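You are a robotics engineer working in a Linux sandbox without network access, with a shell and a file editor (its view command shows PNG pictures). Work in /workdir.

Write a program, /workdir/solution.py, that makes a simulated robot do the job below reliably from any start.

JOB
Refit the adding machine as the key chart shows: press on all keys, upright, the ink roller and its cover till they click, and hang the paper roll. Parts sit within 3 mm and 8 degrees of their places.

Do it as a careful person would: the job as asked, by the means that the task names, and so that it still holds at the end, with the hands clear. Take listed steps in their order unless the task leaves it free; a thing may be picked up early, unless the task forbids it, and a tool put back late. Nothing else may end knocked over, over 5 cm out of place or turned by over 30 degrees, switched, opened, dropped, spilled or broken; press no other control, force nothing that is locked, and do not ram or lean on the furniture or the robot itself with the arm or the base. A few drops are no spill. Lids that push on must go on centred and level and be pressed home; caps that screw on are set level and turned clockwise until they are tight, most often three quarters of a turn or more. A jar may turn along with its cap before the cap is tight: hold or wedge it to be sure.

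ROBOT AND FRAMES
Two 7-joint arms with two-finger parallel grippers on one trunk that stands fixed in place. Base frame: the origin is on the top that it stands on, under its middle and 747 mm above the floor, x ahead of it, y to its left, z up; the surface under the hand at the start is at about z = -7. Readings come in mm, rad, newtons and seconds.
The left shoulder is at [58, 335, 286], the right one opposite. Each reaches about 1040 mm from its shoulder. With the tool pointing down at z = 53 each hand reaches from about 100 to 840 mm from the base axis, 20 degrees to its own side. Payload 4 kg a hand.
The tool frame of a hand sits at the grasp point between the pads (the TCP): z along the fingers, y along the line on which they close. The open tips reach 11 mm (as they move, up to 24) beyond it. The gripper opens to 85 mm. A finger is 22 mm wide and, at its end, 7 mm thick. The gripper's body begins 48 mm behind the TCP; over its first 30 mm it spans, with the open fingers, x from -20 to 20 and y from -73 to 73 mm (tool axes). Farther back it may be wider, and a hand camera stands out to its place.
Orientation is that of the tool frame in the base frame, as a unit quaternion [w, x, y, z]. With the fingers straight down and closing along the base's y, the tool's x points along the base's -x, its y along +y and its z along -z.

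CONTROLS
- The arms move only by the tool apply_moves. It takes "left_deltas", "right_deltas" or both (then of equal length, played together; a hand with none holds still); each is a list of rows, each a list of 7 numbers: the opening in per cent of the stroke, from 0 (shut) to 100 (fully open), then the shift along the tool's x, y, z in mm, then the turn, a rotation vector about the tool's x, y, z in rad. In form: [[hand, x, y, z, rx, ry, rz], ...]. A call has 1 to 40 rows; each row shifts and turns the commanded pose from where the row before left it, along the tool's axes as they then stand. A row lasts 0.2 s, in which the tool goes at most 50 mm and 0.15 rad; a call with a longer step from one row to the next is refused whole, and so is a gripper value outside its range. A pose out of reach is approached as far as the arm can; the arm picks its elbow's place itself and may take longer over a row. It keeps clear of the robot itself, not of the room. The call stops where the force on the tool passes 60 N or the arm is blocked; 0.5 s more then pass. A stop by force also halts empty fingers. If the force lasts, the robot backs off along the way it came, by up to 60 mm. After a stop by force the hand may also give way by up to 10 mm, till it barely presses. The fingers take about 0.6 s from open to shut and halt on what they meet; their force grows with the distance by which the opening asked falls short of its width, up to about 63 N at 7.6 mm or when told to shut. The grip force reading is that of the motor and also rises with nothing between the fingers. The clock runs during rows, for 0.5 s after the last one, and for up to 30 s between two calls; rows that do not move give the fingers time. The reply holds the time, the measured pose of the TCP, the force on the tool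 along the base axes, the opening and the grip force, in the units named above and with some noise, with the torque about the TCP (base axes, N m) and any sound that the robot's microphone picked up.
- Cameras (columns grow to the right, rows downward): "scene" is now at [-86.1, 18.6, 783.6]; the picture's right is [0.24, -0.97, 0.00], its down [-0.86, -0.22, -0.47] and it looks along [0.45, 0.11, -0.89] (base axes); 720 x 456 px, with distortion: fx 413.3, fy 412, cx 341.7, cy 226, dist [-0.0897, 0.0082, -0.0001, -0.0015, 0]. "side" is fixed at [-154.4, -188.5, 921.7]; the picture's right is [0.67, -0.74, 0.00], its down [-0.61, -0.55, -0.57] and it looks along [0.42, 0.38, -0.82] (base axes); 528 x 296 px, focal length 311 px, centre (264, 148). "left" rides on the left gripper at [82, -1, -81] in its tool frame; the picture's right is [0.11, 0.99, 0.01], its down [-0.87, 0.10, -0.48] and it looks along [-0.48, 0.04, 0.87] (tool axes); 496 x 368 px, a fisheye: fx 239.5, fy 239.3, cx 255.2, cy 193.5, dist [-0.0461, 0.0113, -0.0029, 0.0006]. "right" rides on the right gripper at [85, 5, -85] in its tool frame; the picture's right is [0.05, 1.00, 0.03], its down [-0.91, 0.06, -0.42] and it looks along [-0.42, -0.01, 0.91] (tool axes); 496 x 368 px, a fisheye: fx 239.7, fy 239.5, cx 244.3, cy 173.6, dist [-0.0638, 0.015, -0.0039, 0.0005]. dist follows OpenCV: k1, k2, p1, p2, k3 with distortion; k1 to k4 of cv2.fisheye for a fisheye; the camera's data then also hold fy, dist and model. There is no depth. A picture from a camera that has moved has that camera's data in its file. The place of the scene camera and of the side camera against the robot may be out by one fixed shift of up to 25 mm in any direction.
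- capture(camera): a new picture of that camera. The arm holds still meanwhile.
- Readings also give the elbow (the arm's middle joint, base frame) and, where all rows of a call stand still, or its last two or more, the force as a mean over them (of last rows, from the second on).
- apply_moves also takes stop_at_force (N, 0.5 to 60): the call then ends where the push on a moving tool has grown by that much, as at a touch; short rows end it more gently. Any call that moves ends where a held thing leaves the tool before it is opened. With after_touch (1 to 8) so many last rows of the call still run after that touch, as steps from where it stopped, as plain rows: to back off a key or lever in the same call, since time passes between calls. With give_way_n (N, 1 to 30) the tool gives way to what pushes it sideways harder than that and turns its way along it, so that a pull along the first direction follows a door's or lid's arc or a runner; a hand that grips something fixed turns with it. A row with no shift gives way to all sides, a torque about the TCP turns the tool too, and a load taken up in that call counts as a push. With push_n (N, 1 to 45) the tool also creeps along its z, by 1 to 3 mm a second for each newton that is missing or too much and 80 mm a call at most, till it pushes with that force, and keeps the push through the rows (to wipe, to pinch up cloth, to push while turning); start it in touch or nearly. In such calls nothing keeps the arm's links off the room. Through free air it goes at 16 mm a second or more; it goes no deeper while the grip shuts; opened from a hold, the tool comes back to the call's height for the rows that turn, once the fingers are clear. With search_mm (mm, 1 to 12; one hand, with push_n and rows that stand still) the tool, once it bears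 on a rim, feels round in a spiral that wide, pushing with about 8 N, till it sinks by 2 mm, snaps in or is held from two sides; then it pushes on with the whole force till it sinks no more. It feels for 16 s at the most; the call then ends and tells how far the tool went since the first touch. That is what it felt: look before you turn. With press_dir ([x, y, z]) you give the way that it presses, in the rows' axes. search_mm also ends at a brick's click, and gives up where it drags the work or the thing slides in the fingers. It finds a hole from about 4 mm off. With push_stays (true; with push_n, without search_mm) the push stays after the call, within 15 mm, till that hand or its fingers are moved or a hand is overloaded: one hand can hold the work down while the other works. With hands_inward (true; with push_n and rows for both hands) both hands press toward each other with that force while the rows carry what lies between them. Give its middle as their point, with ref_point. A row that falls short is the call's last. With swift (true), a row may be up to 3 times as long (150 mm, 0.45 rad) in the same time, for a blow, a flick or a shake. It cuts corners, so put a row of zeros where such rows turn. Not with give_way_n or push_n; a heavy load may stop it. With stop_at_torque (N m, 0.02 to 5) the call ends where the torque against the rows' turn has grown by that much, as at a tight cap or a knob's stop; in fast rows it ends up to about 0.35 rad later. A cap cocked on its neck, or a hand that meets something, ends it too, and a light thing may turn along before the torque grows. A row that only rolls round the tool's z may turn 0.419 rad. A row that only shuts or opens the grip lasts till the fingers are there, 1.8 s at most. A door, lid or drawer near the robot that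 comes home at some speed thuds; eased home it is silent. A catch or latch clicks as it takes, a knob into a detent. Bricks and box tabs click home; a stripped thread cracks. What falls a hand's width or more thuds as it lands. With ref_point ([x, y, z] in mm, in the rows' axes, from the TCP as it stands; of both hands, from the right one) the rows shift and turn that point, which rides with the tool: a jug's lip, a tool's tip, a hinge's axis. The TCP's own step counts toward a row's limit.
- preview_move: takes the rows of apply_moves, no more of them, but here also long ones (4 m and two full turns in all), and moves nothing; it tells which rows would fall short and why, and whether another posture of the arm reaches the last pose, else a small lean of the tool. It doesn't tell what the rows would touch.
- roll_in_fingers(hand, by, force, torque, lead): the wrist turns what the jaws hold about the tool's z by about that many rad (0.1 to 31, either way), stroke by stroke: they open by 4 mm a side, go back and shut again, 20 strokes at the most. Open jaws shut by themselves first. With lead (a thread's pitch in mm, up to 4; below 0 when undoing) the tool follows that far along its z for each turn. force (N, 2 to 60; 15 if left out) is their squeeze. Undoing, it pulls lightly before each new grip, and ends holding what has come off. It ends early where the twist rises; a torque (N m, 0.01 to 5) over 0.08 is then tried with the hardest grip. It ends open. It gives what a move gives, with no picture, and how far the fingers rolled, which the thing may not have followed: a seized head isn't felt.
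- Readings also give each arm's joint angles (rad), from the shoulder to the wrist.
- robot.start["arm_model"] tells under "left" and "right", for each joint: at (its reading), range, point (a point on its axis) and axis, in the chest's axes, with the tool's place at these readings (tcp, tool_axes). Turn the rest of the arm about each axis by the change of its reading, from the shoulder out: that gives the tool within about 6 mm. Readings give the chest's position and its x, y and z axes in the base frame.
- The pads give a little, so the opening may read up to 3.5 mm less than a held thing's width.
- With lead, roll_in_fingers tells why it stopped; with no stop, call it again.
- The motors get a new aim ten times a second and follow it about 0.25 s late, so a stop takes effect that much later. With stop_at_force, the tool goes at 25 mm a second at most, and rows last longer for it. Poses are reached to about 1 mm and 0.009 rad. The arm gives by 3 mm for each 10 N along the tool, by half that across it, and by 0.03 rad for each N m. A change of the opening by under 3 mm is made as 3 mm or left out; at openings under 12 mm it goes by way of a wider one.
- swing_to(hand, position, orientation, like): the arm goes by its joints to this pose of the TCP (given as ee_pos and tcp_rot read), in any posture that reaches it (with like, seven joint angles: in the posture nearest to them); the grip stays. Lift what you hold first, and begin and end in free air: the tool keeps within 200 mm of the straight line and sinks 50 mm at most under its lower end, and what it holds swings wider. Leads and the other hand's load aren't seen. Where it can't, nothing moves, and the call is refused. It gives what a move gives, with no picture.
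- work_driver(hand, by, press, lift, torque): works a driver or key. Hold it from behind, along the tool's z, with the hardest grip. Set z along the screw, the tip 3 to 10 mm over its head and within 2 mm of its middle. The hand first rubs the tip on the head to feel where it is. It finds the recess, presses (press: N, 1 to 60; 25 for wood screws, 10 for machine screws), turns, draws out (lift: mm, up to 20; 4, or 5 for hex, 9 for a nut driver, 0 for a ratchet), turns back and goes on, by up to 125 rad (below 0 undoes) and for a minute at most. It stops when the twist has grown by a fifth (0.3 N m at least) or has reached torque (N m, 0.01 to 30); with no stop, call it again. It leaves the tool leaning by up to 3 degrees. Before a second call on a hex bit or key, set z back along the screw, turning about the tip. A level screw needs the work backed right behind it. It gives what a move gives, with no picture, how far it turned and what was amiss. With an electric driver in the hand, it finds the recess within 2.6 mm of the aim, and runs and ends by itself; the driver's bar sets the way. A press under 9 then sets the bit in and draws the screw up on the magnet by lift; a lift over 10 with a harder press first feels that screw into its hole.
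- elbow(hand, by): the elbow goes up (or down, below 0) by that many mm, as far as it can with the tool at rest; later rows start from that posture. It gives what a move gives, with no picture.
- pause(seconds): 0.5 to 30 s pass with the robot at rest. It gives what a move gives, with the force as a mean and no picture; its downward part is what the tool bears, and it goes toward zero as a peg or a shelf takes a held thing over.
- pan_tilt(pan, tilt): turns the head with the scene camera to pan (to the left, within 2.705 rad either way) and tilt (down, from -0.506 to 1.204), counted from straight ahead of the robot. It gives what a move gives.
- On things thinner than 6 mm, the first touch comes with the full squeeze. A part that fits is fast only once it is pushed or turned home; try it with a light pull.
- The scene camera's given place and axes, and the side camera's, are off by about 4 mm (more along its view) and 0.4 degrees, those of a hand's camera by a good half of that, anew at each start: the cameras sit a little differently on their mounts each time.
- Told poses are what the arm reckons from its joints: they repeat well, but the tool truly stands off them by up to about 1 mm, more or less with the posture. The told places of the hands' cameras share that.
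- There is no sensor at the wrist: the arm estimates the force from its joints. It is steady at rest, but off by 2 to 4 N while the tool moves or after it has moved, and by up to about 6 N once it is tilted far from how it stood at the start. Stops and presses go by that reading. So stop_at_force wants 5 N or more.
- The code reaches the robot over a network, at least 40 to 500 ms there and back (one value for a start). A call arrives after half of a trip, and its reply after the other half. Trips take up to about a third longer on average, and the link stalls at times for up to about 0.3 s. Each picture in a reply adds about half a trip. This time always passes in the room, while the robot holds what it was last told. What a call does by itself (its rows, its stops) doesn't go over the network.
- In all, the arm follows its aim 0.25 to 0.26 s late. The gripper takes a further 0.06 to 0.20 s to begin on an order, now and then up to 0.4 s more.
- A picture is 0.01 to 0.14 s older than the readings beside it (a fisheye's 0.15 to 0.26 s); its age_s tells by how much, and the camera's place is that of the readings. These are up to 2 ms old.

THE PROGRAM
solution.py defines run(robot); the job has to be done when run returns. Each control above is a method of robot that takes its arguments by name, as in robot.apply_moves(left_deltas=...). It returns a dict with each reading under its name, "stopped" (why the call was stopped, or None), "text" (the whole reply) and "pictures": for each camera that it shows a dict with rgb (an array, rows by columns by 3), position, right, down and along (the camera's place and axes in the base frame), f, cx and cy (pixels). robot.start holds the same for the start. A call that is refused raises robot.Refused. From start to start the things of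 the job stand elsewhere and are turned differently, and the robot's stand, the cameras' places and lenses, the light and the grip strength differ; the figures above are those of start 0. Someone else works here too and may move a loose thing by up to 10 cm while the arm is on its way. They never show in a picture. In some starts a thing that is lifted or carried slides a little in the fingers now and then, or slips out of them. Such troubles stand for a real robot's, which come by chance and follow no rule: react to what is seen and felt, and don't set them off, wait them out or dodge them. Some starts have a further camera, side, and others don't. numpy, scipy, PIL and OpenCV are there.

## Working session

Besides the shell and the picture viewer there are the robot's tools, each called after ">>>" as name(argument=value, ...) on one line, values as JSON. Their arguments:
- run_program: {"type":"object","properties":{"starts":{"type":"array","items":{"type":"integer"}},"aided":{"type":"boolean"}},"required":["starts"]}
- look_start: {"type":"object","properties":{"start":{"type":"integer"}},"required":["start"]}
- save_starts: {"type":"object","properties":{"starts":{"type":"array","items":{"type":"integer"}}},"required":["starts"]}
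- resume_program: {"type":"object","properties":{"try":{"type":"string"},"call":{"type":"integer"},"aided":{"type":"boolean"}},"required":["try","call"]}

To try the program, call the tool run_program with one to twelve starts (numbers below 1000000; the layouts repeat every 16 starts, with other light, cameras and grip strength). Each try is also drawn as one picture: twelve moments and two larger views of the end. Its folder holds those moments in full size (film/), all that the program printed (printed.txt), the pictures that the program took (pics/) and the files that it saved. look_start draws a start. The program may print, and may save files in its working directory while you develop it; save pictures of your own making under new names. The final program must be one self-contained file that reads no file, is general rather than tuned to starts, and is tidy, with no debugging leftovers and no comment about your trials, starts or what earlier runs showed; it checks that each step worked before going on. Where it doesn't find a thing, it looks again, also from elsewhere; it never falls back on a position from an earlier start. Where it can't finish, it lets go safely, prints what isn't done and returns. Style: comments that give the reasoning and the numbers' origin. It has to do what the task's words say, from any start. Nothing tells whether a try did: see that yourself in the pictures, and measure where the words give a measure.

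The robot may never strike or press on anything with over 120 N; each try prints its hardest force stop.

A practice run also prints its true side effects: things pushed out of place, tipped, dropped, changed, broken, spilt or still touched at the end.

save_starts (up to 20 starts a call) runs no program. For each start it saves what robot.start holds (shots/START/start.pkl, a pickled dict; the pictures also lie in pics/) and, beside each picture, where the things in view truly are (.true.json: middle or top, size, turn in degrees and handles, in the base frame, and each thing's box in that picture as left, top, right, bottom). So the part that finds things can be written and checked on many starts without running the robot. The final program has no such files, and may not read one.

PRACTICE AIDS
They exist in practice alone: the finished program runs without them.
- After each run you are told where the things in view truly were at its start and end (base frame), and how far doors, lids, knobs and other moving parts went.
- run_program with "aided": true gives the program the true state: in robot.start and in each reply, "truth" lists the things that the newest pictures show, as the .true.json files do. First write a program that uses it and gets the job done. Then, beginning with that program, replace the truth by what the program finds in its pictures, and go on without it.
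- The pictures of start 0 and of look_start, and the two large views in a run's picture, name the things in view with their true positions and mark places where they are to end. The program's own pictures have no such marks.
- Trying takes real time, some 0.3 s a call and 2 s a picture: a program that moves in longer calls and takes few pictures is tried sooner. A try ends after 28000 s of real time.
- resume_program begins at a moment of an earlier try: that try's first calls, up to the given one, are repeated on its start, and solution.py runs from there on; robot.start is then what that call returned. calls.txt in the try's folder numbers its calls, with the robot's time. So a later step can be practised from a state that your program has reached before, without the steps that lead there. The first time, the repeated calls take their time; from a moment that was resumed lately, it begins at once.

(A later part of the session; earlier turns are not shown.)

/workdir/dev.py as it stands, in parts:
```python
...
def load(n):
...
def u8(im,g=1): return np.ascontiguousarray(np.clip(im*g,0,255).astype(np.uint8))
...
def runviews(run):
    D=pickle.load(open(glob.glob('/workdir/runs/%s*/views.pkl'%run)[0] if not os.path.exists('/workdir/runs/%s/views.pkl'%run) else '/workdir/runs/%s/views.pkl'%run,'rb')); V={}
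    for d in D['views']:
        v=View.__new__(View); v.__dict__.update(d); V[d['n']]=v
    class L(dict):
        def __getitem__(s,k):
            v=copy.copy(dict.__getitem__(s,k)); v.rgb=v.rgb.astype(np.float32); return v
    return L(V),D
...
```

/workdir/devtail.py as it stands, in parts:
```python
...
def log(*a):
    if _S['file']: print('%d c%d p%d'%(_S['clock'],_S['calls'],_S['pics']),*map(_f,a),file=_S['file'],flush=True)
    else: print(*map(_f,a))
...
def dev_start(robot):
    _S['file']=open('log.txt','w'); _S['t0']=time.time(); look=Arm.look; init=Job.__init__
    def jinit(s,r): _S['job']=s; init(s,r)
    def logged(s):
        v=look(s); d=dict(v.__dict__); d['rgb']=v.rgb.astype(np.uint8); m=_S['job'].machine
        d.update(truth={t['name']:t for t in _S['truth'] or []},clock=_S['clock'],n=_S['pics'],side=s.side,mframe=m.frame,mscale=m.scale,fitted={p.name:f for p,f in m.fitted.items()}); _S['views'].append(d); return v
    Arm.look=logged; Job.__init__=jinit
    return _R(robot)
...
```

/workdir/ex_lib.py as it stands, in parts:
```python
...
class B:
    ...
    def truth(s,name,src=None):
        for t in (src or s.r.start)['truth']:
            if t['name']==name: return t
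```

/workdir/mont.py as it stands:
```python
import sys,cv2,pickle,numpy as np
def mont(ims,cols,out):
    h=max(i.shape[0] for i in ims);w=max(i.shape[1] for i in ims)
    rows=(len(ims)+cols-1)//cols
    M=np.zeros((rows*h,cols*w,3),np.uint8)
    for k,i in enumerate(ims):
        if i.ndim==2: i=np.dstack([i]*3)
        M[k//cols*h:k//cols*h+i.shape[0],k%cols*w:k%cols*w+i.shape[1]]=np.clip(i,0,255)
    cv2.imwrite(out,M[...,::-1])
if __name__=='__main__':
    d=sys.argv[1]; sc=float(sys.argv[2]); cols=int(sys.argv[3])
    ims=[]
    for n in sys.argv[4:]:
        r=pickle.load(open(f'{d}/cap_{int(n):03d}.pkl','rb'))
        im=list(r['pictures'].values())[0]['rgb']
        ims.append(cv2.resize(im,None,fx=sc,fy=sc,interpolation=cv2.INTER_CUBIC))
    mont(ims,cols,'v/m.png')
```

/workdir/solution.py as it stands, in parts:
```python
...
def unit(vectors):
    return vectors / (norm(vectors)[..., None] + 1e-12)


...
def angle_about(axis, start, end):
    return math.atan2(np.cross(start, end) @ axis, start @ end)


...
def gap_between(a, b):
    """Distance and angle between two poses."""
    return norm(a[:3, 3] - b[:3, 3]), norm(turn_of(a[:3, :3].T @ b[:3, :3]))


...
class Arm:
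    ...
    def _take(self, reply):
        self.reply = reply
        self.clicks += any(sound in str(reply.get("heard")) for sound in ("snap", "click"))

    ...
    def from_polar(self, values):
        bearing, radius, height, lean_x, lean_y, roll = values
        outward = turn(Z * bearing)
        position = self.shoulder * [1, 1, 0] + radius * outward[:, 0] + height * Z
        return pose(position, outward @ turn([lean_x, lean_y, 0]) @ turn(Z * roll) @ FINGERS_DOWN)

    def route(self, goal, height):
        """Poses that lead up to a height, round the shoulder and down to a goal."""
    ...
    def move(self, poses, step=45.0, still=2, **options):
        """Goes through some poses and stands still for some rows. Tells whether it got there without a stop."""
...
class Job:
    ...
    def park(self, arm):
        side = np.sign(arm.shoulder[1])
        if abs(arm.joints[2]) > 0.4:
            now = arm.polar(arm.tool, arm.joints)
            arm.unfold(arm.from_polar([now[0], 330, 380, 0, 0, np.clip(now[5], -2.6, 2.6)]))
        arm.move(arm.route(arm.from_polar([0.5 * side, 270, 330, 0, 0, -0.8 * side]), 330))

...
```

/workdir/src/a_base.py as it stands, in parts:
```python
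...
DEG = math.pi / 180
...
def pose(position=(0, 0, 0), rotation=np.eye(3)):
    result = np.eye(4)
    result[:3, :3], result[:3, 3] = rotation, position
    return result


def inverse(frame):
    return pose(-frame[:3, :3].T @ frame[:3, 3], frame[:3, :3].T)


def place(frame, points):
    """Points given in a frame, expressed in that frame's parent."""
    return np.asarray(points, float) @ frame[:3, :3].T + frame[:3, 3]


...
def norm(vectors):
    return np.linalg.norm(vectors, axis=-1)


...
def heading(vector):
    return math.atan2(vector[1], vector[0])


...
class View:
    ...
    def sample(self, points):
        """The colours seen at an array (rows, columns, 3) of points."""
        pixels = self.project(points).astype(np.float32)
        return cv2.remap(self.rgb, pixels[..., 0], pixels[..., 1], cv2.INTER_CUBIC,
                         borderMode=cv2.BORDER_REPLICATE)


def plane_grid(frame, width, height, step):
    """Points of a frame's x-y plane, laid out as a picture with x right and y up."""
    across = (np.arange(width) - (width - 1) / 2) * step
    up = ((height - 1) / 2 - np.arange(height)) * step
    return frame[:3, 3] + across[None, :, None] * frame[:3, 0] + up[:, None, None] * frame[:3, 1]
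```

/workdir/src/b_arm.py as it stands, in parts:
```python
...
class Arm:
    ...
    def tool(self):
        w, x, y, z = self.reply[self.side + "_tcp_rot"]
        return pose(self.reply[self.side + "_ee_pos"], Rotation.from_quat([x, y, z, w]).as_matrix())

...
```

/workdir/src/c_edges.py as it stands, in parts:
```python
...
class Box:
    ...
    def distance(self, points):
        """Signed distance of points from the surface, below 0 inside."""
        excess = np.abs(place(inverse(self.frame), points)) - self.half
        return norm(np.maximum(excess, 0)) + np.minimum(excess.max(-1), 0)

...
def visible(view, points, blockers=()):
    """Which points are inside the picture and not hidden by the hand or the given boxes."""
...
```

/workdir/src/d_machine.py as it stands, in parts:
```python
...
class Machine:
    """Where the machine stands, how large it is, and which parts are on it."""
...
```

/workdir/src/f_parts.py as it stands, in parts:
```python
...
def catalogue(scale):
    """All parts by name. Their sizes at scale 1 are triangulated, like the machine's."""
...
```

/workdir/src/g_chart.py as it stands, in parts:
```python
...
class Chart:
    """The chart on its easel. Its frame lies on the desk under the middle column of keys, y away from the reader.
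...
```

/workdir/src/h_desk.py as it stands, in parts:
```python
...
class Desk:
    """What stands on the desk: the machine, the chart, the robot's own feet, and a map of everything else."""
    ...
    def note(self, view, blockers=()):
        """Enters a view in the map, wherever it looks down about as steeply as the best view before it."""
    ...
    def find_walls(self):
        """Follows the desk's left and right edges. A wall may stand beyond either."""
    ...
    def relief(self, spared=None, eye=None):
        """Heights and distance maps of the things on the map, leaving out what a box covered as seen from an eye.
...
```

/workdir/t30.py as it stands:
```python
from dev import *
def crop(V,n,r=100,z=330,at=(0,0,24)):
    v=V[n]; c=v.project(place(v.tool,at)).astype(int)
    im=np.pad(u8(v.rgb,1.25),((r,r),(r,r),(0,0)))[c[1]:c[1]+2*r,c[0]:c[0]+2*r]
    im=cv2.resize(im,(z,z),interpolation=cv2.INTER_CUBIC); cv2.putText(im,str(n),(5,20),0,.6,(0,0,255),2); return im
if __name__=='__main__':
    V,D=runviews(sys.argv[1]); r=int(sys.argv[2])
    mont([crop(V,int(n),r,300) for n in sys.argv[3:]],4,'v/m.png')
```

```bash
cd /workdir
for d in runs/009_*; do echo "== $d"; grep -E "SETBACK|HEARD|END|left out" $d/log.txt | cut -c1-125 | sed 's/; the commanded pose.*//; s/SETBACK//'; done
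```

```text
== runs/009_start101
76 c31 p14 One look was left out: the right hand finds no place to look from.
356 c167 p52  the fingers did not close on the minus [290.4 329.5  37.4] 13.60
1139 c593 p146  there is no room yet to grip the 8 [172.3 473.4  89.1] 85.30
1154 c602 p148  there is no room yet to grip the 6 [194.6 207.5  88.4] 85.30
1168 c613 p150  there is no room yet to grip the 8 [144.8 414.4 143.4] 85.30
1652 c869 p206  the 8 cannot be seen from a second side [ 71.2 462.6 118.3] 85.30
1659 c874 p207  the 8 cannot be seen from a second side [ 71.3 462.4 118.9] 85.30
1672 c880 p208  the 8 is not where it was seen [ 455.9 -139.5   70.7] 85.30
1676 c882 p208  the right hand finds no place to look from [ 455.9 -139.5  139. ] 85.30
1685 c887 p209  the 6 is not where it was seen [ 195.5 -362.   103.5] 85.30
1692 c892 p210  the 6 is not where it was seen [ 200.9 -262.5   87.5] 85.30
1703 c896 p211  the 5 is not where it was seen [ 458.4 -114.5   71.7] 85.30
1710 c900 p212  the 9 is not where it was seen [ 453.4 -168.6   71.2] 85.30
1716 c904 p213  the 6 is not where it was seen [ 467.2 -218.3   71.7] 85.30
1724 c908 p214  the 6 is not where it was seen [459.1 -77.4  72.3] 85.30
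1731 c912 p215  the 6 is not where it was seen [ 451.7 -185.9   72.1] 85.30
1743 c917 p215  stopped in row 2 (left hand): the arm was blocked
1748 c920 p215  stopped in row 5 (left hand): the arm was blocked
1756 c925 p216  the 9 is not where it was seen [196.7 356.7 105. ] 85.30
1765 c929 p217  the 6 is not where it was seen [460.9  66.2  74.4] 85.30
1778 c937 p219  the 3 did not show in both views [213.2 259.1 113.1] 85.30
1838 c962 p229 One look was left out: the right hand finds no place to look from.
1844 c965 p230 One look was left out: the right hand finds no place to look from.
1849 c968 p231  the right hand finds no place to look from [ 219.1 -280.   169.2] 85.30
1922 c1004 p238  the ink roller did not click [369.1 121.5 116.8] 0.00
1955 c1019 p245 One look was left out: the right hand finds no place to look from.
1961 c1022 p246 One look was left out: the right hand finds no place to look from.
2022 c1046 p255  the cover is not where it was seen [ 313.1 -363.2   71.6] 85.30
2029 c1050 p256  the right hand finds no place to look from [ 337.  -341.6  172.3] 85.30
2034 c1052 p256  the right hand finds no place to look from [ 337.  -341.6  172.3] 85.30
2052 c1060 p259 One look was left out: the right hand finds no place to look from.
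2058 c1063 p260 One look was left out: the right hand finds no place to look from.
2193 c1119 p277 END real 1677 cpu 143 q3 1.14 elbow y 551.90 missing ['8', 'ink roller', 'cover']
== runs/009_start102
69 c31 p14 One look was left out: the right hand finds no place to look from.
767 c428 p109  the 2 did not show in both views [316.6 409.8  67. ] 84.80
1024 c576 p143  stopped in row 9 (left hand): the arm was blocked (upper arm on something outside)
1450 c831 p197  the ink roller did not show in both views [ 223.  -107.3   76.5] 85.10
1492 c856 p204  the right arm fell short of a pose [390.2  91.9  90.8] 14.70
1496 c859 p205 2 the ink roller slipped out 11.50
1516 c867 p209 One look was left out: the right hand finds no place to look from.
1516 c867 p209 One look was left out: the right hand finds no place to look from.
1516 c867 p209 One look was left out: the right hand finds no place to look from.
1686 c952 p233 END real 1368 cpu 101 q3 1.63 elbow y 594.00 missing ['ink roller']
== runs/009_start103
220 c124 p41  stopped in row 12 (left hand): the arm was blocked (upper arm on something outside)
314 c189 p55  stopped in row 14 (left hand): the arm was blocked (upper arm on something outside)
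321 c197 p57  there is no room yet to grip the 9 [231.5 270.5  81. ] 84.70
411 c256 p69  stopped in row 10 (left hand): the arm was blocked (upper arm on something outside)
415 c260 p69  stopped in row 3 (left hand): the arm was blocked (upper arm on something outside)
418 c263 p69  stopped in row 3 (left hand): the arm was blocked (upper arm on something outside)
880 c582 p139  the hand met something beside the 9 [223.  293.3  24.4] 28.30
942 c624 p148  the point did not show in both views [202.2  40.9  69.6] 85.20
1304 c876 p202  the hand met something beside the 9 [223.7 293.7  24.6] 28.30
1320 c889 p205  the hand met something beside the 9 [223.2 293.4  24.3] 28.30
1327 c893 p206  the 9 is not where it was seen [174.3 251.2 101. ] 85.20
1382 c919 p216 One look was left out: the right hand finds no place to look from.
1382 c919 p216 One look was left out: the right hand finds no place to look from.
1382 c919 p216 One look was left out: the right hand finds no place to look from.
1513 c1004 p236  the machine is not where it was [465.1 142.3 133.5] 48.70
1586 c1045 p246 END real 1313 cpu 112 q3 1.74 elbow y 606.10 missing ['9']
== runs/009_start104
117 c57 p25 One look was left out: the left hand finds no place to look from.
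424 c258 p69  the fingers did not close on the 1 [203.1 279.1  27.5] 13.70
971 c631 p152  there is no room yet to grip the 8 [ 194.  -375.9   93.9] 85.20
1354 c884 p208  the machine is not where it was [455.3  -4.5 117.8] 49.90
1362 c891 p211 2 there is no free spot for the paper roll 49.90
1362 c891 p211 END real 1215 cpu 79 q3 1.21 elbow y 426.00 missing ['paper roll']
== runs/009_start105
152 c75 p31  there is no room yet to grip the clear [150.7 404.6 167.4] 85.20
781 c470 p116  there is no room yet to grip the 1 [168.9 376.9  93.2] 85.20
1237 c760 p180  there is no room yet to grip the 1 [233.7 403.8 107. ] 85.20
1489 c909 p215  the paper roll did not show in both views [ 438.6 -108.    66.2] 85.20
1522 c929 p221  the machine is not where it was [367.4 244.5 132.5] 46.80
1611 c973 p231 END real 1341 cpu 91 q3 1.59 elbow y 641.00 missing []
== runs/009_start106
1189 c800 p196 END real 1064 cpu 78 q3 1.17 elbow y 541.10 missing []
== runs/009_start107
195 c103 p38  there is no room yet to grip the clear [209.4 452.   78.4] 84.70
203 c113 p40  there is no room yet to grip the divide [169.2 405.7 114.9] 84.70
374 c234 p66  there is no room yet to grip the 4 [104.1 453.2 115.9] 84.70
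661 c427 p110  the 6 cannot be seen from a second side [231.8 501.8  70.2] 85.10
667 c431 p111  the equals is not where it was seen [368.6 274.7  69.8] 85.10
765 c494 p125  the 6 is not where it was seen [264.8 520.9  68.6] 84.70
1458 c930 p223 One look was left out: the right hand finds no place to look from.
1458 c930 p223 One look was left out: the right hand finds no place to look from.
1646 c1050 p250  the machine is not where it was [466.2 160.4 133.2] 47.70
1722 c1092 p260 END real 1446 cpu 120 q3 1.29 elbow y 568.10 missing []
== runs/009_start108
475 c243 p69  stopped in row 34 (left hand): the arm was blocked (upper arm on something outside)
492 c254 p71  the hand met something above the divide [133.2 418.6  31.8] 26.40
530 c274 p75  the left arm fell short of a pose [357.2  40.9 134.2] 17.60
576 c303 p80  the left arm fell short of a pose [360.7  42.1 133.2] 17.60
583 c309 p80 2 the left arm fell short of a pose 17.60
583 c309 p80 END real 543 cpu 53 q3 2.93 elbow y 657.90 missing ['2', '3', '4', '5', '6', '7', '9', 'point', 'plus', 'minus',
== runs/009_start109
757 c412 p109  the machine is not where it was [220.3  82.2 132.2] 18.70
835 c456 p119  the 9 did not show in both views [319.6 273.1  70.7] 85.10
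971 c532 p135  the hand met something beside the minus [ 188.7 -283.    27.1] 27.50
1025 c557 p141  the times did not go onto its seat [268.2  57.5  69.1] 19.10
1107 c604 p151  there is no room yet to grip the 5 [ 283.3 -311.4   92.8] 85.10
1118 c620 p153  there is no room yet to grip the 2 [ 171.7 -329.1  140.9] 85.10
1204 c664 p163  the hand met something beside the minus [ 189.2 -283.2   27. ] 27.50
1428 c790 p190  the hand met something beside the minus [ 188.  -282.9   26.7] 27.50
1451 c803 p193  the hand met something beside the minus [ 188.4 -284.2   27. ] 27.50
1539 c838 p207  the right hand finds no place to look from [ 296.8 -459.3  330.5] 85.10
1717 c928 p230 END real 1349 cpu 104 q3 1.26 elbow y 539.00 missing ['minus']
== runs/009_start110
30 c18 p6 END real 20 cpu 2 q3 0.34 elbow y 330.00 missing []
== runs/009_start111
1034 c711 p170    HEARD thud
1034 c711 p170  stopped in row 4 (right hand): the held thing left the tool
1055 c725 p176  the 4 did not show in both views [240.1 -44.9  69.1] 85.10
1067 c733 p179  the 4 did not show in both views [235.6 -45.3  68.8] 85.10
1078 c741 p182  the 4 did not show in both views [234.6 -45.6  68.4] 85.10
1090 c749 p185  the 4 did not show in both views [234.4 -44.2  67.6] 85.10
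1102 c755 p187  the 7 is not where it was seen [ 430.3 -415.    68.6] 85.10
1108 c759 p188  the 7 is not where it was seen [ 470.  -157.8   67.8] 85.10
1114 c763 p189  the 1 is not where it was seen [ 426.5 -448.2   68.4] 85.10
1117 c765 p189  the right hand finds no place to look from [ 426.7 -448.1  135. ] 85.10
1123 c769 p190  the 6 is not where it was seen [ 481.8 -137.    67.6] 85.10
1136 c775 p191  the 9 is not where it was seen [174.4 369.7 116. ] 85.10
1142 c779 p192  the 6 is not where it was seen [562.5 176.3  77.9] 85.10
1208 c814 p206  the right hand finds no place to look from [ 222.1 -286.7  166.8] 85.10
1215 c818 p207  the 6 is not where it was seen [ 496.7 -135.9   67.7] 85.10
1226 c823 p208  the 1 is not where it was seen [518.1 411.4  79. ] 85.10
1236 c831 p210  the 3 did not show in both views [216.3 321.3 110.9] 85.10
1398 c930 p233 END real 1220 cpu 107 q3 0.95 elbow y 423.10 missing ['7']
== runs/009_start99
117 c52 p22 END real 144 cpu 21 q3 1.06 elbow y 338.90 missing ['0', '1', '2', '3', '4', '5', '6', '7', '8', '9', 'point', 'p
```

```bash
cd /workdir && cat > t31.py <<'EOF'
from dev import *
NAMES=dict(zip('0123456789','zero one two three four five six seven eight nine'.split()))
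def tname(n): return n if n=='paper roll' else NAMES.get(n,n)+' keycap'
if __name__=='__main__':
  first=True; E={'ref':[],'held':[],'seen':[],'pre':[]}
  for r in sorted(glob.glob('runs/009_*')):
    V,D=runviews(r[5:])
    for n in V:
        v=dict.__getitem__(V,n); tag=getattr(v,'tag',None)
        if tag not in E: continue
        t=v.truth.get(tname(v.pname))
        if first: print(list(v.truth)[:3],t); first=False
        if not t: continue
        part=catalogue(v.mscale)[v.pname] if 0 else None
        h={'paper roll':0}.get(v.pname,7.5*v.mscale)
        d=(np.array(t.get('middle',t.get('top')))-place(v.pframe,[0,0,-h]))@v.tool[:3,:3]
        E[tag].append(d)
        if norm(d)>2.2: print(r[-3:],n,tag,v.pname,d)
  for k in E: print(k,len(E[k]),np.median(E[k],0),np.median(np.abs(E[k]),0))
EOF
python t31.py
```

```text
['adding machine', 'paper roll', 'seven keycap'] {'name': 'clear keycap', 'centre': [418.0, 427.0, 13.0], 'size': [19.0, 19.0, 15.0], 'yaw': -19.0, 'tilt': 0, 'foot_top_z': [5.0, 21.0]}Traceback (most recent call last):
  File "/workdir/t31.py", line 16, in <module>
    d=(np.array(t.get('middle',t.get('top')))-place(v.pframe,[0,0,-h]))@v.tool[:3,:3]
       ~~~~~~~~~~~~~~~~~~~~~~~~~~~~~~~~~~~~~~^~~~~~~~~~~~~~~~~~~~~~~~~
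TypeError: unsupported operand type(s) for -: 'NoneType' and 'float'
```

```bash
cd /workdir && sed -i "s/t.get('middle',t.get('top'))/t['centre']/; s/if first: print.*//; s/print(r\[-3:\],n,tag,v.pname,d)/print(r[-3:],n,tag,v.pname,d,t['tilt'])/" t31.py && python t31.py
```

```text
101 52 pre minus [ -9.72 -57.49   1.86] 0
101 219 seen 3 [  29.82 -189.7   -85.32] 0
102 83 held 4 [-2.21  0.01 -0.  ] 0
102 109 seen 2 [39.36 70.88 -4.6 ] 0
102 187 held plus [ 1.6  -0.33  2.09] 0
103 153 ref 1 [ 0.56  1.39 -1.69] 0
103 154 held 1 [ 1.53  1.83 -1.56] 0
103 155 held 1 [ 2.06  1.04 -1.  ] 0
103 165 seen minus [ 2.    0.91 -0.69] 0
103 166 pre minus [-0.96  2.04 -0.47] 0
103 173 held minus [ 2.4   0.77 -0.11] 0
103 174 held minus [ 1.93  1.24 -1.14] 0
103 177 seen 2 [ 2.12  1.65 -0.9 ] 0
103 178 pre 2 [-1.93  2.02 -0.5 ] 0
103 179 ref 2 [-2.94  0.21 -0.04] 0
103 242 held paper roll [-0.51 -0.03  2.24] 29
103 243 held paper roll [-0.16  0.13  2.22] 29
104 69 pre 1 [ 68.37  16.8  -47.78] 0
107 49 ref 1 [ 1.8  -1.41  0.53] 0
107 95 held times [ 1.72  1.26 -0.62] 0
107 99 seen minus [ 1.98  1.6  -0.41] 0
107 100 pre minus [ 1.34  2.17 -0.42] 0
107 166 ref divide [ 2.27 -0.67  0.79] 0
107 202 seen 6 [-0.2  -1.27  2.07] 0
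107 203 pre 6 [-0.54 -0.7   2.28] 0
107 204 ref 6 [ 0.39 -1.39  2.04] 0
109 119 seen 9 [-2.59  3.71 -1.81] 33
109 140 held times [-2.54 -0.09 -0.03] 4
109 141 held times [-3.16 -0.55 -0.51] 4
109 142 held times [-2.87  0.81 -0.37] 4
111 151 seen 2 [ 1.95  0.51 -1.08] 0
111 152 pre 2 [-1.76  1.31 -0.64] 0
111 158 ref 2 [-2.22  0.64 -1.55] 0
111 159 held 2 [-1.8   0.07 -1.37] 0
111 160 held 2 [-1.95  0.37 -2.05] 0
111 176 seen 4 [ 88.65 161.   -34.66] 0
111 179 seen 4 [153.18 101.96 -32.61] 0
111 182 seen 4 [179.47  39.6  -34.06] 0
111 185 seen 4 [183.38 -14.8  -33.65] 0
111 210 seen 3 [ 102.44 -270.71  -65.39] 0
111 229 held paper roll [-0.9  -0.02  4.49] 6
111 230 held paper roll [-0.96 -0.15  4.83] 5
ref 206 [ 0.24  0.07 -0.06] [0.5  0.28 0.39]
held 345 [ 0.12  0.11 -0.14] [0.48 0.33 0.51]
seen 237 [ 0.36  0.07 -0.17] [0.49 0.36 0.41]
pre 215 [ 0.22  0.02 -0.12] [0.48 0.32 0.39]
```

```bash
cd /workdir && grep -il "\.elbow(" runs/*/solution.py | head
cat src/*.py devtail.py > solution.py && cat >> solution.py <<'EOF'

def swivel(arm):
    e=np.array(arm.reply[arm.side+'_elbow'])-arm.shoulder; w=unit(arm.tool[:3,3]-arm.hand*arm.tool[:3,2]-arm.shoulder)
    return angle_about(w,unit(Z-w*(w@Z)),unit(e-w*(e@w)))
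def run(robot):
    robot=dev_start(robot); job=Job(robot); a=job.left
    def st(t): log(t,a.joints,'sw',swivel(a),a.reply['left_elbow'],a.tool[:3,3])
    def fix():
        t=a.tool; a._take(robot.elbow(hand='left',by=300)); st('  elbow'); log('    ',gap_between(t,a.tool),a.reply['text'][-150:].replace('\n','|'))
    st('start'); job.park(job.right); job.park(a); st('park'); fix()
    for p in ([-0.5,330,200,0,0,-0.8],[-0.5,330,200,0,0,2.4],[-0.5,330,200,0,0,-2.4],[-0.5,550,200,0,0,-2.4],[0.3,550,200,0,0,-2.4],[0.3,260,200,0,0,-2.4],[-0.6,260,200,0,0,-2.4],[0.3,260,200,0,0,2.4],[0.3,150,150,0,0.45,0],[-0.6,150,150,0,0.45,0],[-0.6,400,150,0,0,0]):
        r=a.route(a.from_polar(p),0); a.move(r); st(str(p)+' %d'%len(r)); fix()
EOF
```

```text
(no output)
```

>>> run_program(starts=[0], aided=true)

```text
start 0: the program ran to its end; ended at 76 s after 28 calls; force stops 0; side effects: none; picture: runs/010_start0/film.png
truly, at the start (base frame, mm): adding machine middle [323.0, 135.0, 34.0], turned -141.0 degrees; paper roll middle [419.0, -117.0, 24.0], turned 82.0 degrees; seven keycap middle [381.0, 437.0, 9.0], turned 175.0 degrees; eight keycap middle [166.0, 446.0, 0.0], turned -132.0 degrees; nine keycap middle [282.0, 348.0, 9.0], turned -67.0 degrees; divide keycap middle [295.0, 423.0, 9.0], turned -65.0 degrees; clear keycap middle [182.0, 372.0, 0.0], turned -63.0 degrees; four keycap middle [232.0, 440.0, 0.0], turned 97.0 degrees; five keycap middle [162.0, -116.0, 0.0], turned -4.0 degrees; six keycap middle [360.0, 379.0, 9.0], turned 167.0 degrees; times keycap middle [230.0, -216.0, 8.0], turned 133.0 degrees; minus keycap middle [356.0, 479.0, 9.0], turned -160.0 degrees; one keycap middle [228.0, 379.0, 0.0], turned -23.0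 degrees; two keycap middle [148.0, -175.0, 0.0], turned 46.0 degrees; three keycap middle [470.0, 349.0, 9.0], turned -22.0 degrees; plus keycap middle [501.0, 497.0, 9.0], turned 141.0 degrees
truly, at the end (base frame, mm): adding machine middle [323.0, 135.0, 34.0], turned -141.0 degrees; paper roll middle [419.0, -117.0, 24.0], turned 82.0 degrees; seven keycap middle [381.0, 437.0, 9.0], turned 175.0 degrees; eight keycap middle [166.0, 446.0, 0.0], turned -132.0 degrees; nine keycap middle [282.0, 348.0, 9.0], turned -67.0 degrees; divide keycap middle [295.0, 423.0, 9.0], turned -65.0 degrees; clear keycap middle [182.0, 372.0, 0.0], turned -63.0 degrees; four keycap middle [232.0, 440.0, 0.0], turned 97.0 degrees; five keycap middle [162.0, -116.0, 0.0], turned -4.0 degrees; six keycap middle [360.0, 379.0, 9.0], turned 167.0 degrees; times keycap middle [230.0, -216.0, 8.0], turned 133.0 degrees; minus keycap middle [356.0, 479.0, 9.0], turned -160.0 degrees; one keycap middle [228.0, 379.0, 0.0], turned -23.0 degrees; two keycap middle [148.0, -175.0, 0.0], turned 46.0 degrees; three keycap middle [470.0, 349.0, 9.0], turned -22.0 degrees; plus keycap middle [501.0, 497.0, 9.0], turned 141.0 degrees
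```

```bash
cd /workdir && cut -c1-230 runs/010_start0/log.txt | head -4; cut -c1-150 runs/010_start0/log.txt | tail -n +5 | grep -v float64 | sed 's/ c[0-9]* p2//'
```

```text
0 c2 p2 start [-0.38  0.34  0.35  1.54 -0.12  1.29 -2.39] sw 0.12 [189.0, 388.1, 682.0] [414.2 588.9 283.2]
12 c4 p2 park [-0.41 -0.09  0.09  1.87  0.01  1.36  0.8 ] sw -0.03 [22.0, 319.1, 704.7] [296.7 459.6 330.2]
13 c5 p2   elbow [-0.41 -0.09  0.09  1.87  0.01  1.36  0.8 ] sw -0.03 [22.9, 320.1, 704.9] [296.8 459.7 330.1]
13 c5 p2      (np.float64(0.17320508075686147), np.float64(0.0019996764118822975)) 2.0, -346.9, 703.9]|chest position: [-0.0, -0.1, 285.8]|chest axes: [[1.0, 0.0, 0.0], [0.0, 1.0, 0.0], [0.0, 0.0, 1.0]]|head pan, tilt: [0.246, 1.0
16 [-0.5, 330, 200, 0, 0, -0.8] 11 [ 0.12  0.22 -0.45  2.01  0.12  0.93  0.67] sw -0.13 [150.0, 324.9, 697.0] [349.2 171.  199.8]
17   elbow [ 0.12  0.22 -0.45  2.01  0.12  0.93  0.67] sw -0.13 [150.0, 324.9, 697.0] [349.2 170.9 199.9]
24 [-0.5, 330, 200, 0, 0, 2.4] 26 [ 0.55  0.19  0.07  2.03 -0.02  0.92 -2.38] sw -0.01 [131.1, 292.8, 699.1] [349.3 171.6 199.1]
24   elbow [ 0.55  0.19  0.07  2.03 -0.02  0.92 -2.38] sw -0.01 [131.1, 292.8, 699.1] [349.4 171.6 199. ]
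33 [-0.5, 330, 200, 0, 0, -2.4] 38 [-0.11  0.27 -0.74  2.01  0.22  0.94  2.15] sw -0.23 [165.1, 347.9, 692.9] [349.8 170.7 199.5]
35   elbow [ 0.18  0.21 -0.38  2.02  0.1   0.92  2.29] sw -0.11 [146.1, 320.0, 698.1] [349.9 170.8 199.6]
37 [-0.5, 550, 200, 0, 0, -2.4] 8 [ 0.32  0.69 -0.34  1.26  0.23  1.24  2.24] sw -0.26 [314.0, 252.0, 612.2] [542.2  65.8 198.5]
39   elbow [ 0.46  0.66 -0.07  1.27  0.05  1.22  2.37] sw -0.08 [294.0, 220.0, 618.0] [542.1  65.9 198.6]
42 [0.3, 550, 200, 0, 0, -2.4] 13 [-0.21  0.66  0.17  1.28 -0.11  1.22  2.49] sw 0.08 [311.1, 389.1, 617.9] [585.3 492.6 198.5]
43   elbow [-0.21  0.66  0.17  1.28 -0.11  1.22  2.49] sw 0.08 [311.1, 389.1, 617.9] [585.3 492.5 198.5]
46 [0.3, 260, 200, 0, 0, -2.4] 9 [-0.18  0.03  0.12  2.22 -0.01  0.89  2.41] sw -0.01 [72.9, 338.2, 706.0] [308.8 406.  199.6]
47   elbow [-0.19  0.03  0.12  2.22 -0.01  0.89  2.41] sw -0.01 [72.9, 338.2, 706.0] [308.9 406.1 199.8]
50 [-0.6, 260, 200, 0, 0, -2.4] 9 [ 0.27  0.04 -0.33  2.21  0.01  0.89  2.39] sw -0.03 [77.1, 330.9, 705.8] [273.4 183.4 199.8]
51   elbow [ 0.27  0.04 -0.33  2.21  0.01  0.89  2.39] sw -0.03 [77.1, 330.9, 705.8] [273.4 183.5 199.8]
61 [0.3, 260, 200, 0, 0, 2.4] 45 [-0.06  0.03  0.25  2.22 -0.01  0.89 -2.39] sw -0.01 [74.0, 336.0, 706.1] [309.1 406.2 199.9]
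62   elbow [-0.06  0.03  0.25  2.22 -0.01  0.89 -2.39] sw -0.01 [74.0, 336.0, 706.1] [309.1 406.2 199.9]
68 [0.3, 150, 150, 0, 0.45, 0] 24 [-0.24  0.27  0.07  2.29 -0.01  1.03  0.03] sw 0.00 [166.9, 362.0, 691.9] [203.  374.8 150.4]
69   elbow [-0.24  0.27  0.07  2.29 -0.01  1.03  0.03] sw 0.00 [166.9, 362.0, 691.9] [203.  374.8 150.5]
72 [-0.6, 150, 150, 0, 0.45, 0] 9 [ 0.33  0.29 -0.33  2.28  0.08  1.04 -0.12] sw -0.12 [174.9, 296.0, 689.0] [183.3 244.8 150.2]
72   elbow [ 0.33  0.29 -0.33  2.28  0.08  1.04 -0.12] sw -0.12 [175.1, 297.0, 689.0] [183.4 244.8 150.2]
75 [-0.6, 400, 150, 0, 0, 0] 8 [ 0.38  0.43 -0.29  1.9   0.16  0.83 -0.15] sw -0.15 [222.9, 270.1, 669.1] [390.4 103.9 150.7]
76   elbow [ 0.38  0.43 -0.29  1.9   0.16  0.83 -0.15] sw -0.15 [222.9, 270.1, 669.1] [390.3 103.9 150.7]
```

```bash
cd /workdir && ls shots | head -3; cat >> dev.py <<'EOF'
def mark(v,*a): return v
class FakeRobot:
    class Refused(Exception): pass
    def __init__(s): s.start=pickle.load(open(glob.glob('/workdir/shots/*/start.pkl')[0],'rb'))
    def capture(s,camera): return s.start
    def preview_move(s,**k): return {'text':'every row'}
def replay(run,upto):
    V,D=runviews(run); job=Job(FakeRobot()); last=V[max(n for n in V if n<=upto)]
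    job.machine=Machine(last.mframe,last.mscale); job.parts=catalogue(last.mscale)
    job.machine.fitted={job.parts[k]:f for k,f in last.fitted.items()}
    job.desk=Desk(job.machine,Chart(*D['chart']),job.arms)
    for n in V:
        if n>upto: break
        v=V[n]; a=getattr(job,v.side); a.mount=inverse(v.tool)@v.camera; a.tints=v.tints; job.arm=a
        if v.tints is not None and getattr(v,'tag','seen') in('seen','drop'): job.desk.note(v)
        if n<=29: job.desk.find_walls()
    return job,V
def mapimg(job):
    d=job.desk; im=np.array([[60,60,60],[220,60,60],[200,200,160]],np.uint8)[d.cells]
    for w in d.walls: im[w.distance(d.grid+100*Z)<0]//=2
    im[(d.relief()[1][1]<0)&(d.cells==1)]//=np.uint8([2,1,1])
    return np.ascontiguousarray(np.rot90(im))
EOF
cat > t32.py <<'EOF'
from dev import *
ims=[]
for r,n in (('009_start101',146),('009_start102',29),('009_start103',139),('009_start109',135)):
    job,V=replay(r,n); ims.append(cv2.resize(mapimg(job),(640,320),interpolation=cv2.INTER_AREA)); print([(w.distance(np.array([300,0,100])),heading(w.frame[:3,0])/DEG) for w in job.desk.walls])
mont(ims,2,'v/m.png')
EOF
python t32.py
```

```text
0
1
10
[(np.float64(553.0), -90.0), (np.float64(621.0), 90.0)]
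[(np.float64(539.7642780688147), -89.0), (np.float64(636.235721931185), 91.0)]
[(np.float64(536.235721931185), -91.0), (np.float64(639.7642780688147), 89.0)]
[(np.float64(592.3585389802959), -96.0), (np.float64(583.6414610197037), 84.0)]
```

View /workdir/v/m.png

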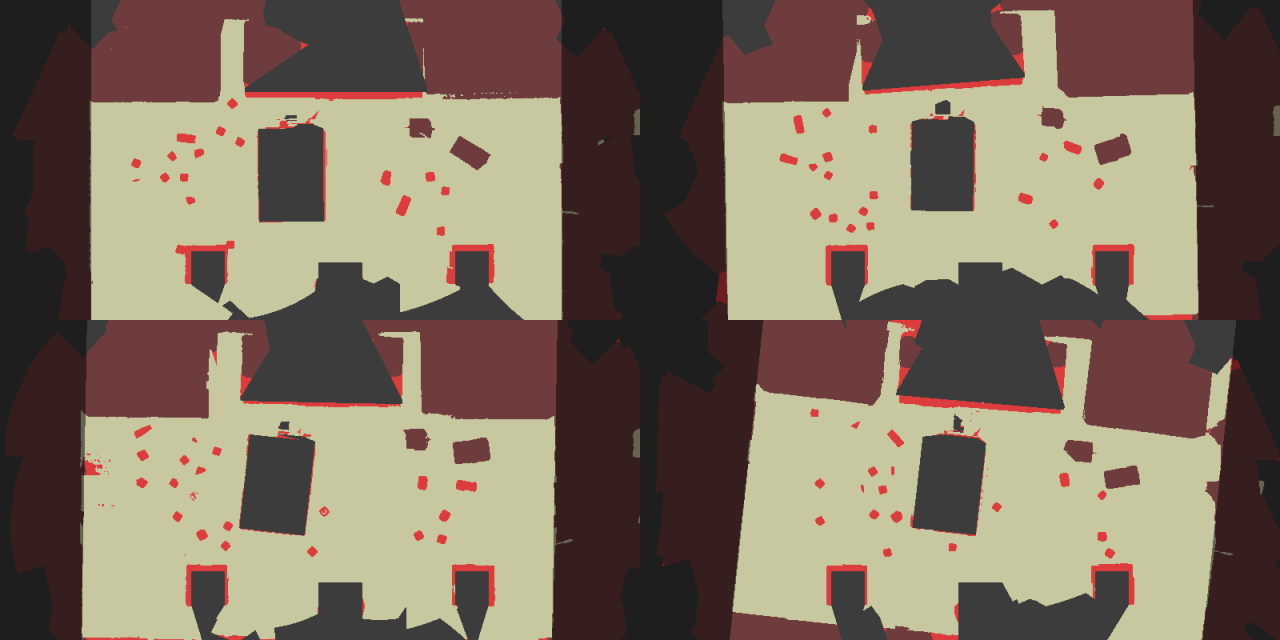

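```bash
cd /workdir && cat > t33.py <<'EOF'
from dev import *
ims=[]
for a in sys.argv[1:]:
    r,ns=a.split(':'); V,D=runviews(r)
    for n in ns.split(','):
        im=cv2.resize(u8(V[int(n)].rgb,1.15),(372,276),interpolation=cv2.INTER_AREA); cv2.putText(im,r[-3:]+' '+n,(5,20),0,.6,(255,255,0),2); ims.append(im)
mont(ims,4 if len(ims)>3 else len(ims),'v/m.png')
EOF
python t33.py 009_start101:145,150,236,238,255 009_start102:201,202,204 009_start103:137,139 009_start109:133,135
grep -E " p(23[3-8]) " runs/009_start101/log.txt | grep -v STOP | cut -c1-130;  grep -E " p(199|20[0-4]) " runs/009_start102/log.txt | grep -v STOP | cut -c1-130; grep -E " p(138) " runs/009_start103/log.txt | cut -c1-130; grep -E " p(134) " runs/009_start109/log.txt | cut -c1-130; grep overview runs/009_start110/log.txt
```

```text
1860 c974 p233 seen ink roller 1.00 [ 285.96 -115.61   15.54] 164.05 tilt 0.00 [[0.984], [0.887]]
1860 c974 p233 grasp 0.69 16.57 25.57 True [  0.76 311.48  28.99  -0.     0.     2.1 ]
1869 c978 p234   there 1.00
1874 c981 p234   at grasp [-0.28  0.29 -0.21]
1876 c982 p234   gap 17.10 16.57 21.80 [0.8 0.  1. ]
1887 c986 p236   track 150 181 [ 0.98 -0.36  0.16] 0.04
1889 c988 p237   track 121 150 [-0.17 -0.09 -0.13] 0.01
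1897 c992 p237   aim [-0.42  0.03  0.66] [0.3 0.4 0.3]
1900 c994 p237   landed True [0.28 0.23 7.66] [-0.3 -0.2 -0.2] 0 17.10
1910 c1000 p238   press 15 [ 0.57  0.74 10.2 ] [0.5 0.  0.9] 0 stopped in row 7 (right hand): the force on the tool changed
1913 c1001 p238   press 28 [ 0.57  0.34 10.1 ] [0.1 0.4 1.8] 0 stopped in row 10 (right hand): the force on the tool change
1917 c1002 p238   press 40 [ 0.37  0.14 11.1 ] [-0.2 -0.7  3.8] 0 stopped in row 14 (right hand): the force on the tool change
1921 c1003 p238   press 50 [0.47 1.14 9.8 ] [ 1.   0.  -0.7] 0 stopped in row 16 (right hand): the force on the tool change
1922 c1004 p238 SETBACK the ink roller did not click [369.1 121.5 116.8] 0.00
1462 c839 p200 seen ink roller 1.00 [ 232.13 -112.17   21.39] 70.34 tilt 0.00 [[1.227], [1.193]]
1462 c839 p200 grasp 0.60 15.79 24.79 True [  0.9  277.71  31.36   0.     0.     0.33]
1470 c843 p201   there 0.97
1474 c845 p201   at grasp [-0.07 -0.11  0.06]
1476 c846 p201   gap 17.30 15.79 18.70 [-1.1  0.6  2.8]
1483 c850 p203   track 143 171 [-0.93 -0.46 -0.7 ] 0.04
1486 c852 p204   track 110 134 [-0.05  0.24  0.08] 0.03
1492 c856 p204 SETBACK the right arm fell short of a pose [390.2  91.9  90.8] 14.70
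868 c576 p138 seen 9 0.96 [214.78 279.95  14.41] -30.75 tilt 0.00 [[1.151], [1.017]]
868 c577 p138 grasp 12.15 19.52 28.52 False [ -0.24 166.3   20.46  -0.57   0.18   1.27]
960 c526 p134 seen minus 0.98 [ 188.21 -305.44   12.84] 90.92 tilt 0.00 [[1.135, 1.174], [1.037]]
960 c527 p134 grasp 8.90 19.01 28.01 False [  0.3  134.22  20.38  -0.69   0.2    1.28]
20 c9 p3 overview 0.78 0.28 [298.  52.   0.]
23 c12 p4 overview 0.76 0.31 [298.  52.   0.]
27 c15 p5 overview 0.76 0.26 [294.  52.   0.]
30 c18 p6 overview 0.79 0.28 [298.  52.   0.]
```

View /workdir/v/m.png

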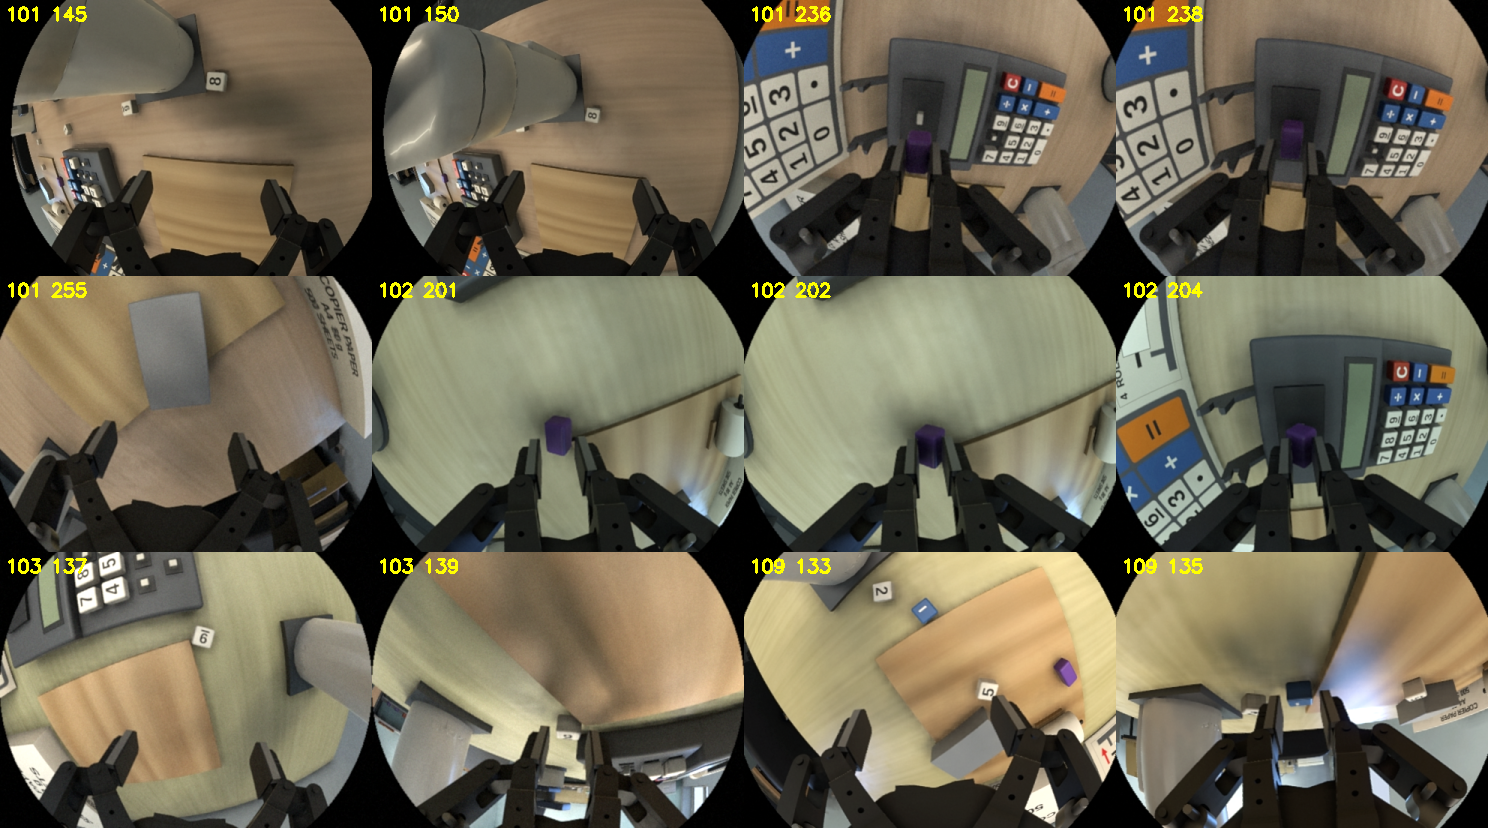

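```bash
cd /workdir && cat > t34.py <<'EOF'
from dev import *
def zoom(v,p,r=28,z=200,g=2.2,txt=''):
    ax=v.camera[:3,:3]; d=unit(p-v.eye); x=unit(ax[:,0]-d*(ax[:,0]@d)); f=pose(p,np.column_stack([x,np.cross(-d,x),-d]))
    im=u8(v.sample(plane_grid(f,z,z,2*r/z)),g); cv2.putText(im,txt,(3,14),0,.45,(255,255,0),1); return im
if __name__=='__main__':
  ims=[]
  for r in sorted(glob.glob('runs/009_*')):
    V,D=runviews(r[5:]); done=False
    for n in V:
        v=dict.__getitem__(V,n)
        if getattr(v,'tag',None)=='seen' and v.pname=='ink roller':
            p=place(v.pframe,[0,0,-8]); ims+=[zoom(V[k],p,txt='%s %d'%(r[-3:],k),z=160) for k in ((n-1,n,n+1) if r[-3:] in('101','102') else (n,n+1)) if k in V]
        if getattr(v,'tag',None)=='placed' and v.pname=='ink roller' and r[-3:] in ('101','106'):
            p=place(v.pframe,[0,0,-8]); ims+=[zoom(V[k],p,txt='%s %d'%(r[-3:],k),z=160) for k in range(n,n+3) if visible(V[k],p[None])[0]]
  mont(ims,8,'v/m.png')
EOF
python t34.py; for d in runs/009_*; do grep -A22 -E "seen (ink roller|cover|paper roll) [01].[089]" $d/log.txt | grep -E "seen|landed|press" | awk -v d=${d: -3} '{$1=$2=$3=""; print d $0}' | sed 's/stopped.*//; s/tilt.*//' | cut -c1-75; done | grep -E "^10[3-6]|^111"
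```

```text
103   seen ink roller 1.00 [ 322.74 -206.31 23.31] -6.42 
103   landed True [ 0.16 0.24 -0.37] [1.1 1.5 0.4] 0 18.70
103   press 15 [0.35 0.37 1.8 ] [-1.1 1.9 2.2] 0 
103   press 28 [ 0.45 -0.03 0.6 ] [-0.5 1.4 2.4] 1 
103   seen cover 0.98 [ 399.73 -328.9 36.07] 96.16 
103   landed True [0.02 0.07 1.18] [-0.3 1.5 1.9] 0 50.90
103   press 15 [0.1 0.1 1.28] [0.4 2. 1. ] 1 
103   seen paper roll 1.00 [ 426.71 -191.95 32.59] 90.90 
103   seen paper roll 1.00 [380.85 18.73 25.46] 83.48 
103   landed True [0.45 0.07 2.3 ] [-2. 1.8 -0.5] 0 48.70
104   seen ink roller 1.00 [ 238.26 -326.81 24.3 ] 166.83 
104   landed True [-0.27 0.87 0.49] [-1.2 -1.5 -1.3] 0 19.20
104   press 15 [ 0.17 -0.13 1.43] [-1.2 0.6 0.9] 0 
104   press 28 [ 0.67 -0.03 1.43] [-0.6 -2. 1. ] 0 
104   press 40 [0.87 0.57 1.33] [-1.5 -0.7 2.1] 0 
104   press 50 [ 0.77 -0.03 0.23] [-1.9 -1. 3.9] 1 
104   seen cover 1.00 [ 301.2 -452.44 38.41] 130.82 
104   landed True [0.45 0.61 1.94] [-0.2 -0.6 -0.4] 0 52.10
104   press 15 [0.7 0.03 1.53] [-0.6 1.7 0.6] 0 
104   press 28 [0.7 0.33 1.53] [-0.7 0.5 0.7] 0 
104   press 40 [0.5 0.03 0.43] [-0.4 -0.6 2.4] 1 
104   seen paper roll 1.00 [ 361.75 -332.5 32.56] 77.25 
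105   seen ink roller 1.00 [ 237.05 -239.12 24.62] 172.76 
105   landed True [-1.21 0.49 0.3 ] [-1.1 -1.3 -0.5] 1 18.00
105   press 15 [ 0.07 -0.07 1. ] [-0.4 -2.4 2.6] 1 
105   seen cover 1.00 [ 430.31 -207.75 36.48] 94.30 
105   landed True [0.65 0.11 1.93] [ 0.3 -1.3 1.5] 0 48.90
105   press 15 [0.12 0.55 1.16] [-0.6 -0.4 1.7] 1 
105   seen paper roll 0.66 [ 428.27 -104.24 30.75] 89.50 
105   seen paper roll 1.00 [ 428.76 -104.36 31.26] 89.64 
105   seen paper roll 0.85 [420.04 29.18 23.16] 25.22 
105   landed True [0.15 0.52 1.96] [1.3 0.2 1.2] 0 46.80
106   seen ink roller 1.00 [ 294.95 -280.13 14.62] 6.25 
106   landed True [-0.23 0.26 0.5 ] [-0.6 -1.1 2. ] 0 17.20
106   press 15 [0.28 0.28 1.62] [-0.9 -1. 2.8] 0 
106   press 28 [0.28 0.38 1.62] [-0.2 -1. 4.7] 0 
106   press 40 [-0.02 0.28 0.22] [ -7.5 -11.7 40.8] 1 None
106   seen cover 1.00 [ 404.5 -226.56 33.32] -7.93 
106   landed True [0.51 0.25 0.99] [-0.3 -1.5 1.9] 0 46.40
106   press 15 [ 0.18 -0.25 2.28] [-0.6 -0.4 2.2] 0 
106   press 28 [-0.32 -0.45 1.08] [-1.7 -0.9 2.9] 1 
106   seen paper roll 1.00 [ 452.95 -126.17 30.57] 84.87 
106   landed True [-0.06 -0.53 2.53] [-1.8 -2. 1.5] 0 44.70
111   seen ink roller 1.00 [ 368.08 -211.34 24.17] 71.92 
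111   landed True [0.18 0.09 0.46] [-0.6 -1.1 0.4] 0 31.30
111   press 15 [0.41 0.61 0.71] [ 0.4 -0.9 -2.3] 1 
111   seen cover 1.00 [ 404.86 -358.61 36.73] 18.15 
111   landed True [ 0.36 -0.61 1.16] [ 1. 0. -0.4] 0 50.80
111   press 15 [ 0.58 -0.77 2.08] [-0.3 -0.8 0.1] 0 
111   press 28 [-0.32 -0.27 0.88] [-0.5 -1.1 1.3] 1 
111   seen paper roll 1.00 [ 427.65 -242.49 32.53] 86.22 
111   landed True [ 1.04 -0.56 4.33] [ 2.2 -1.3 -1.7] 0 48.80
```

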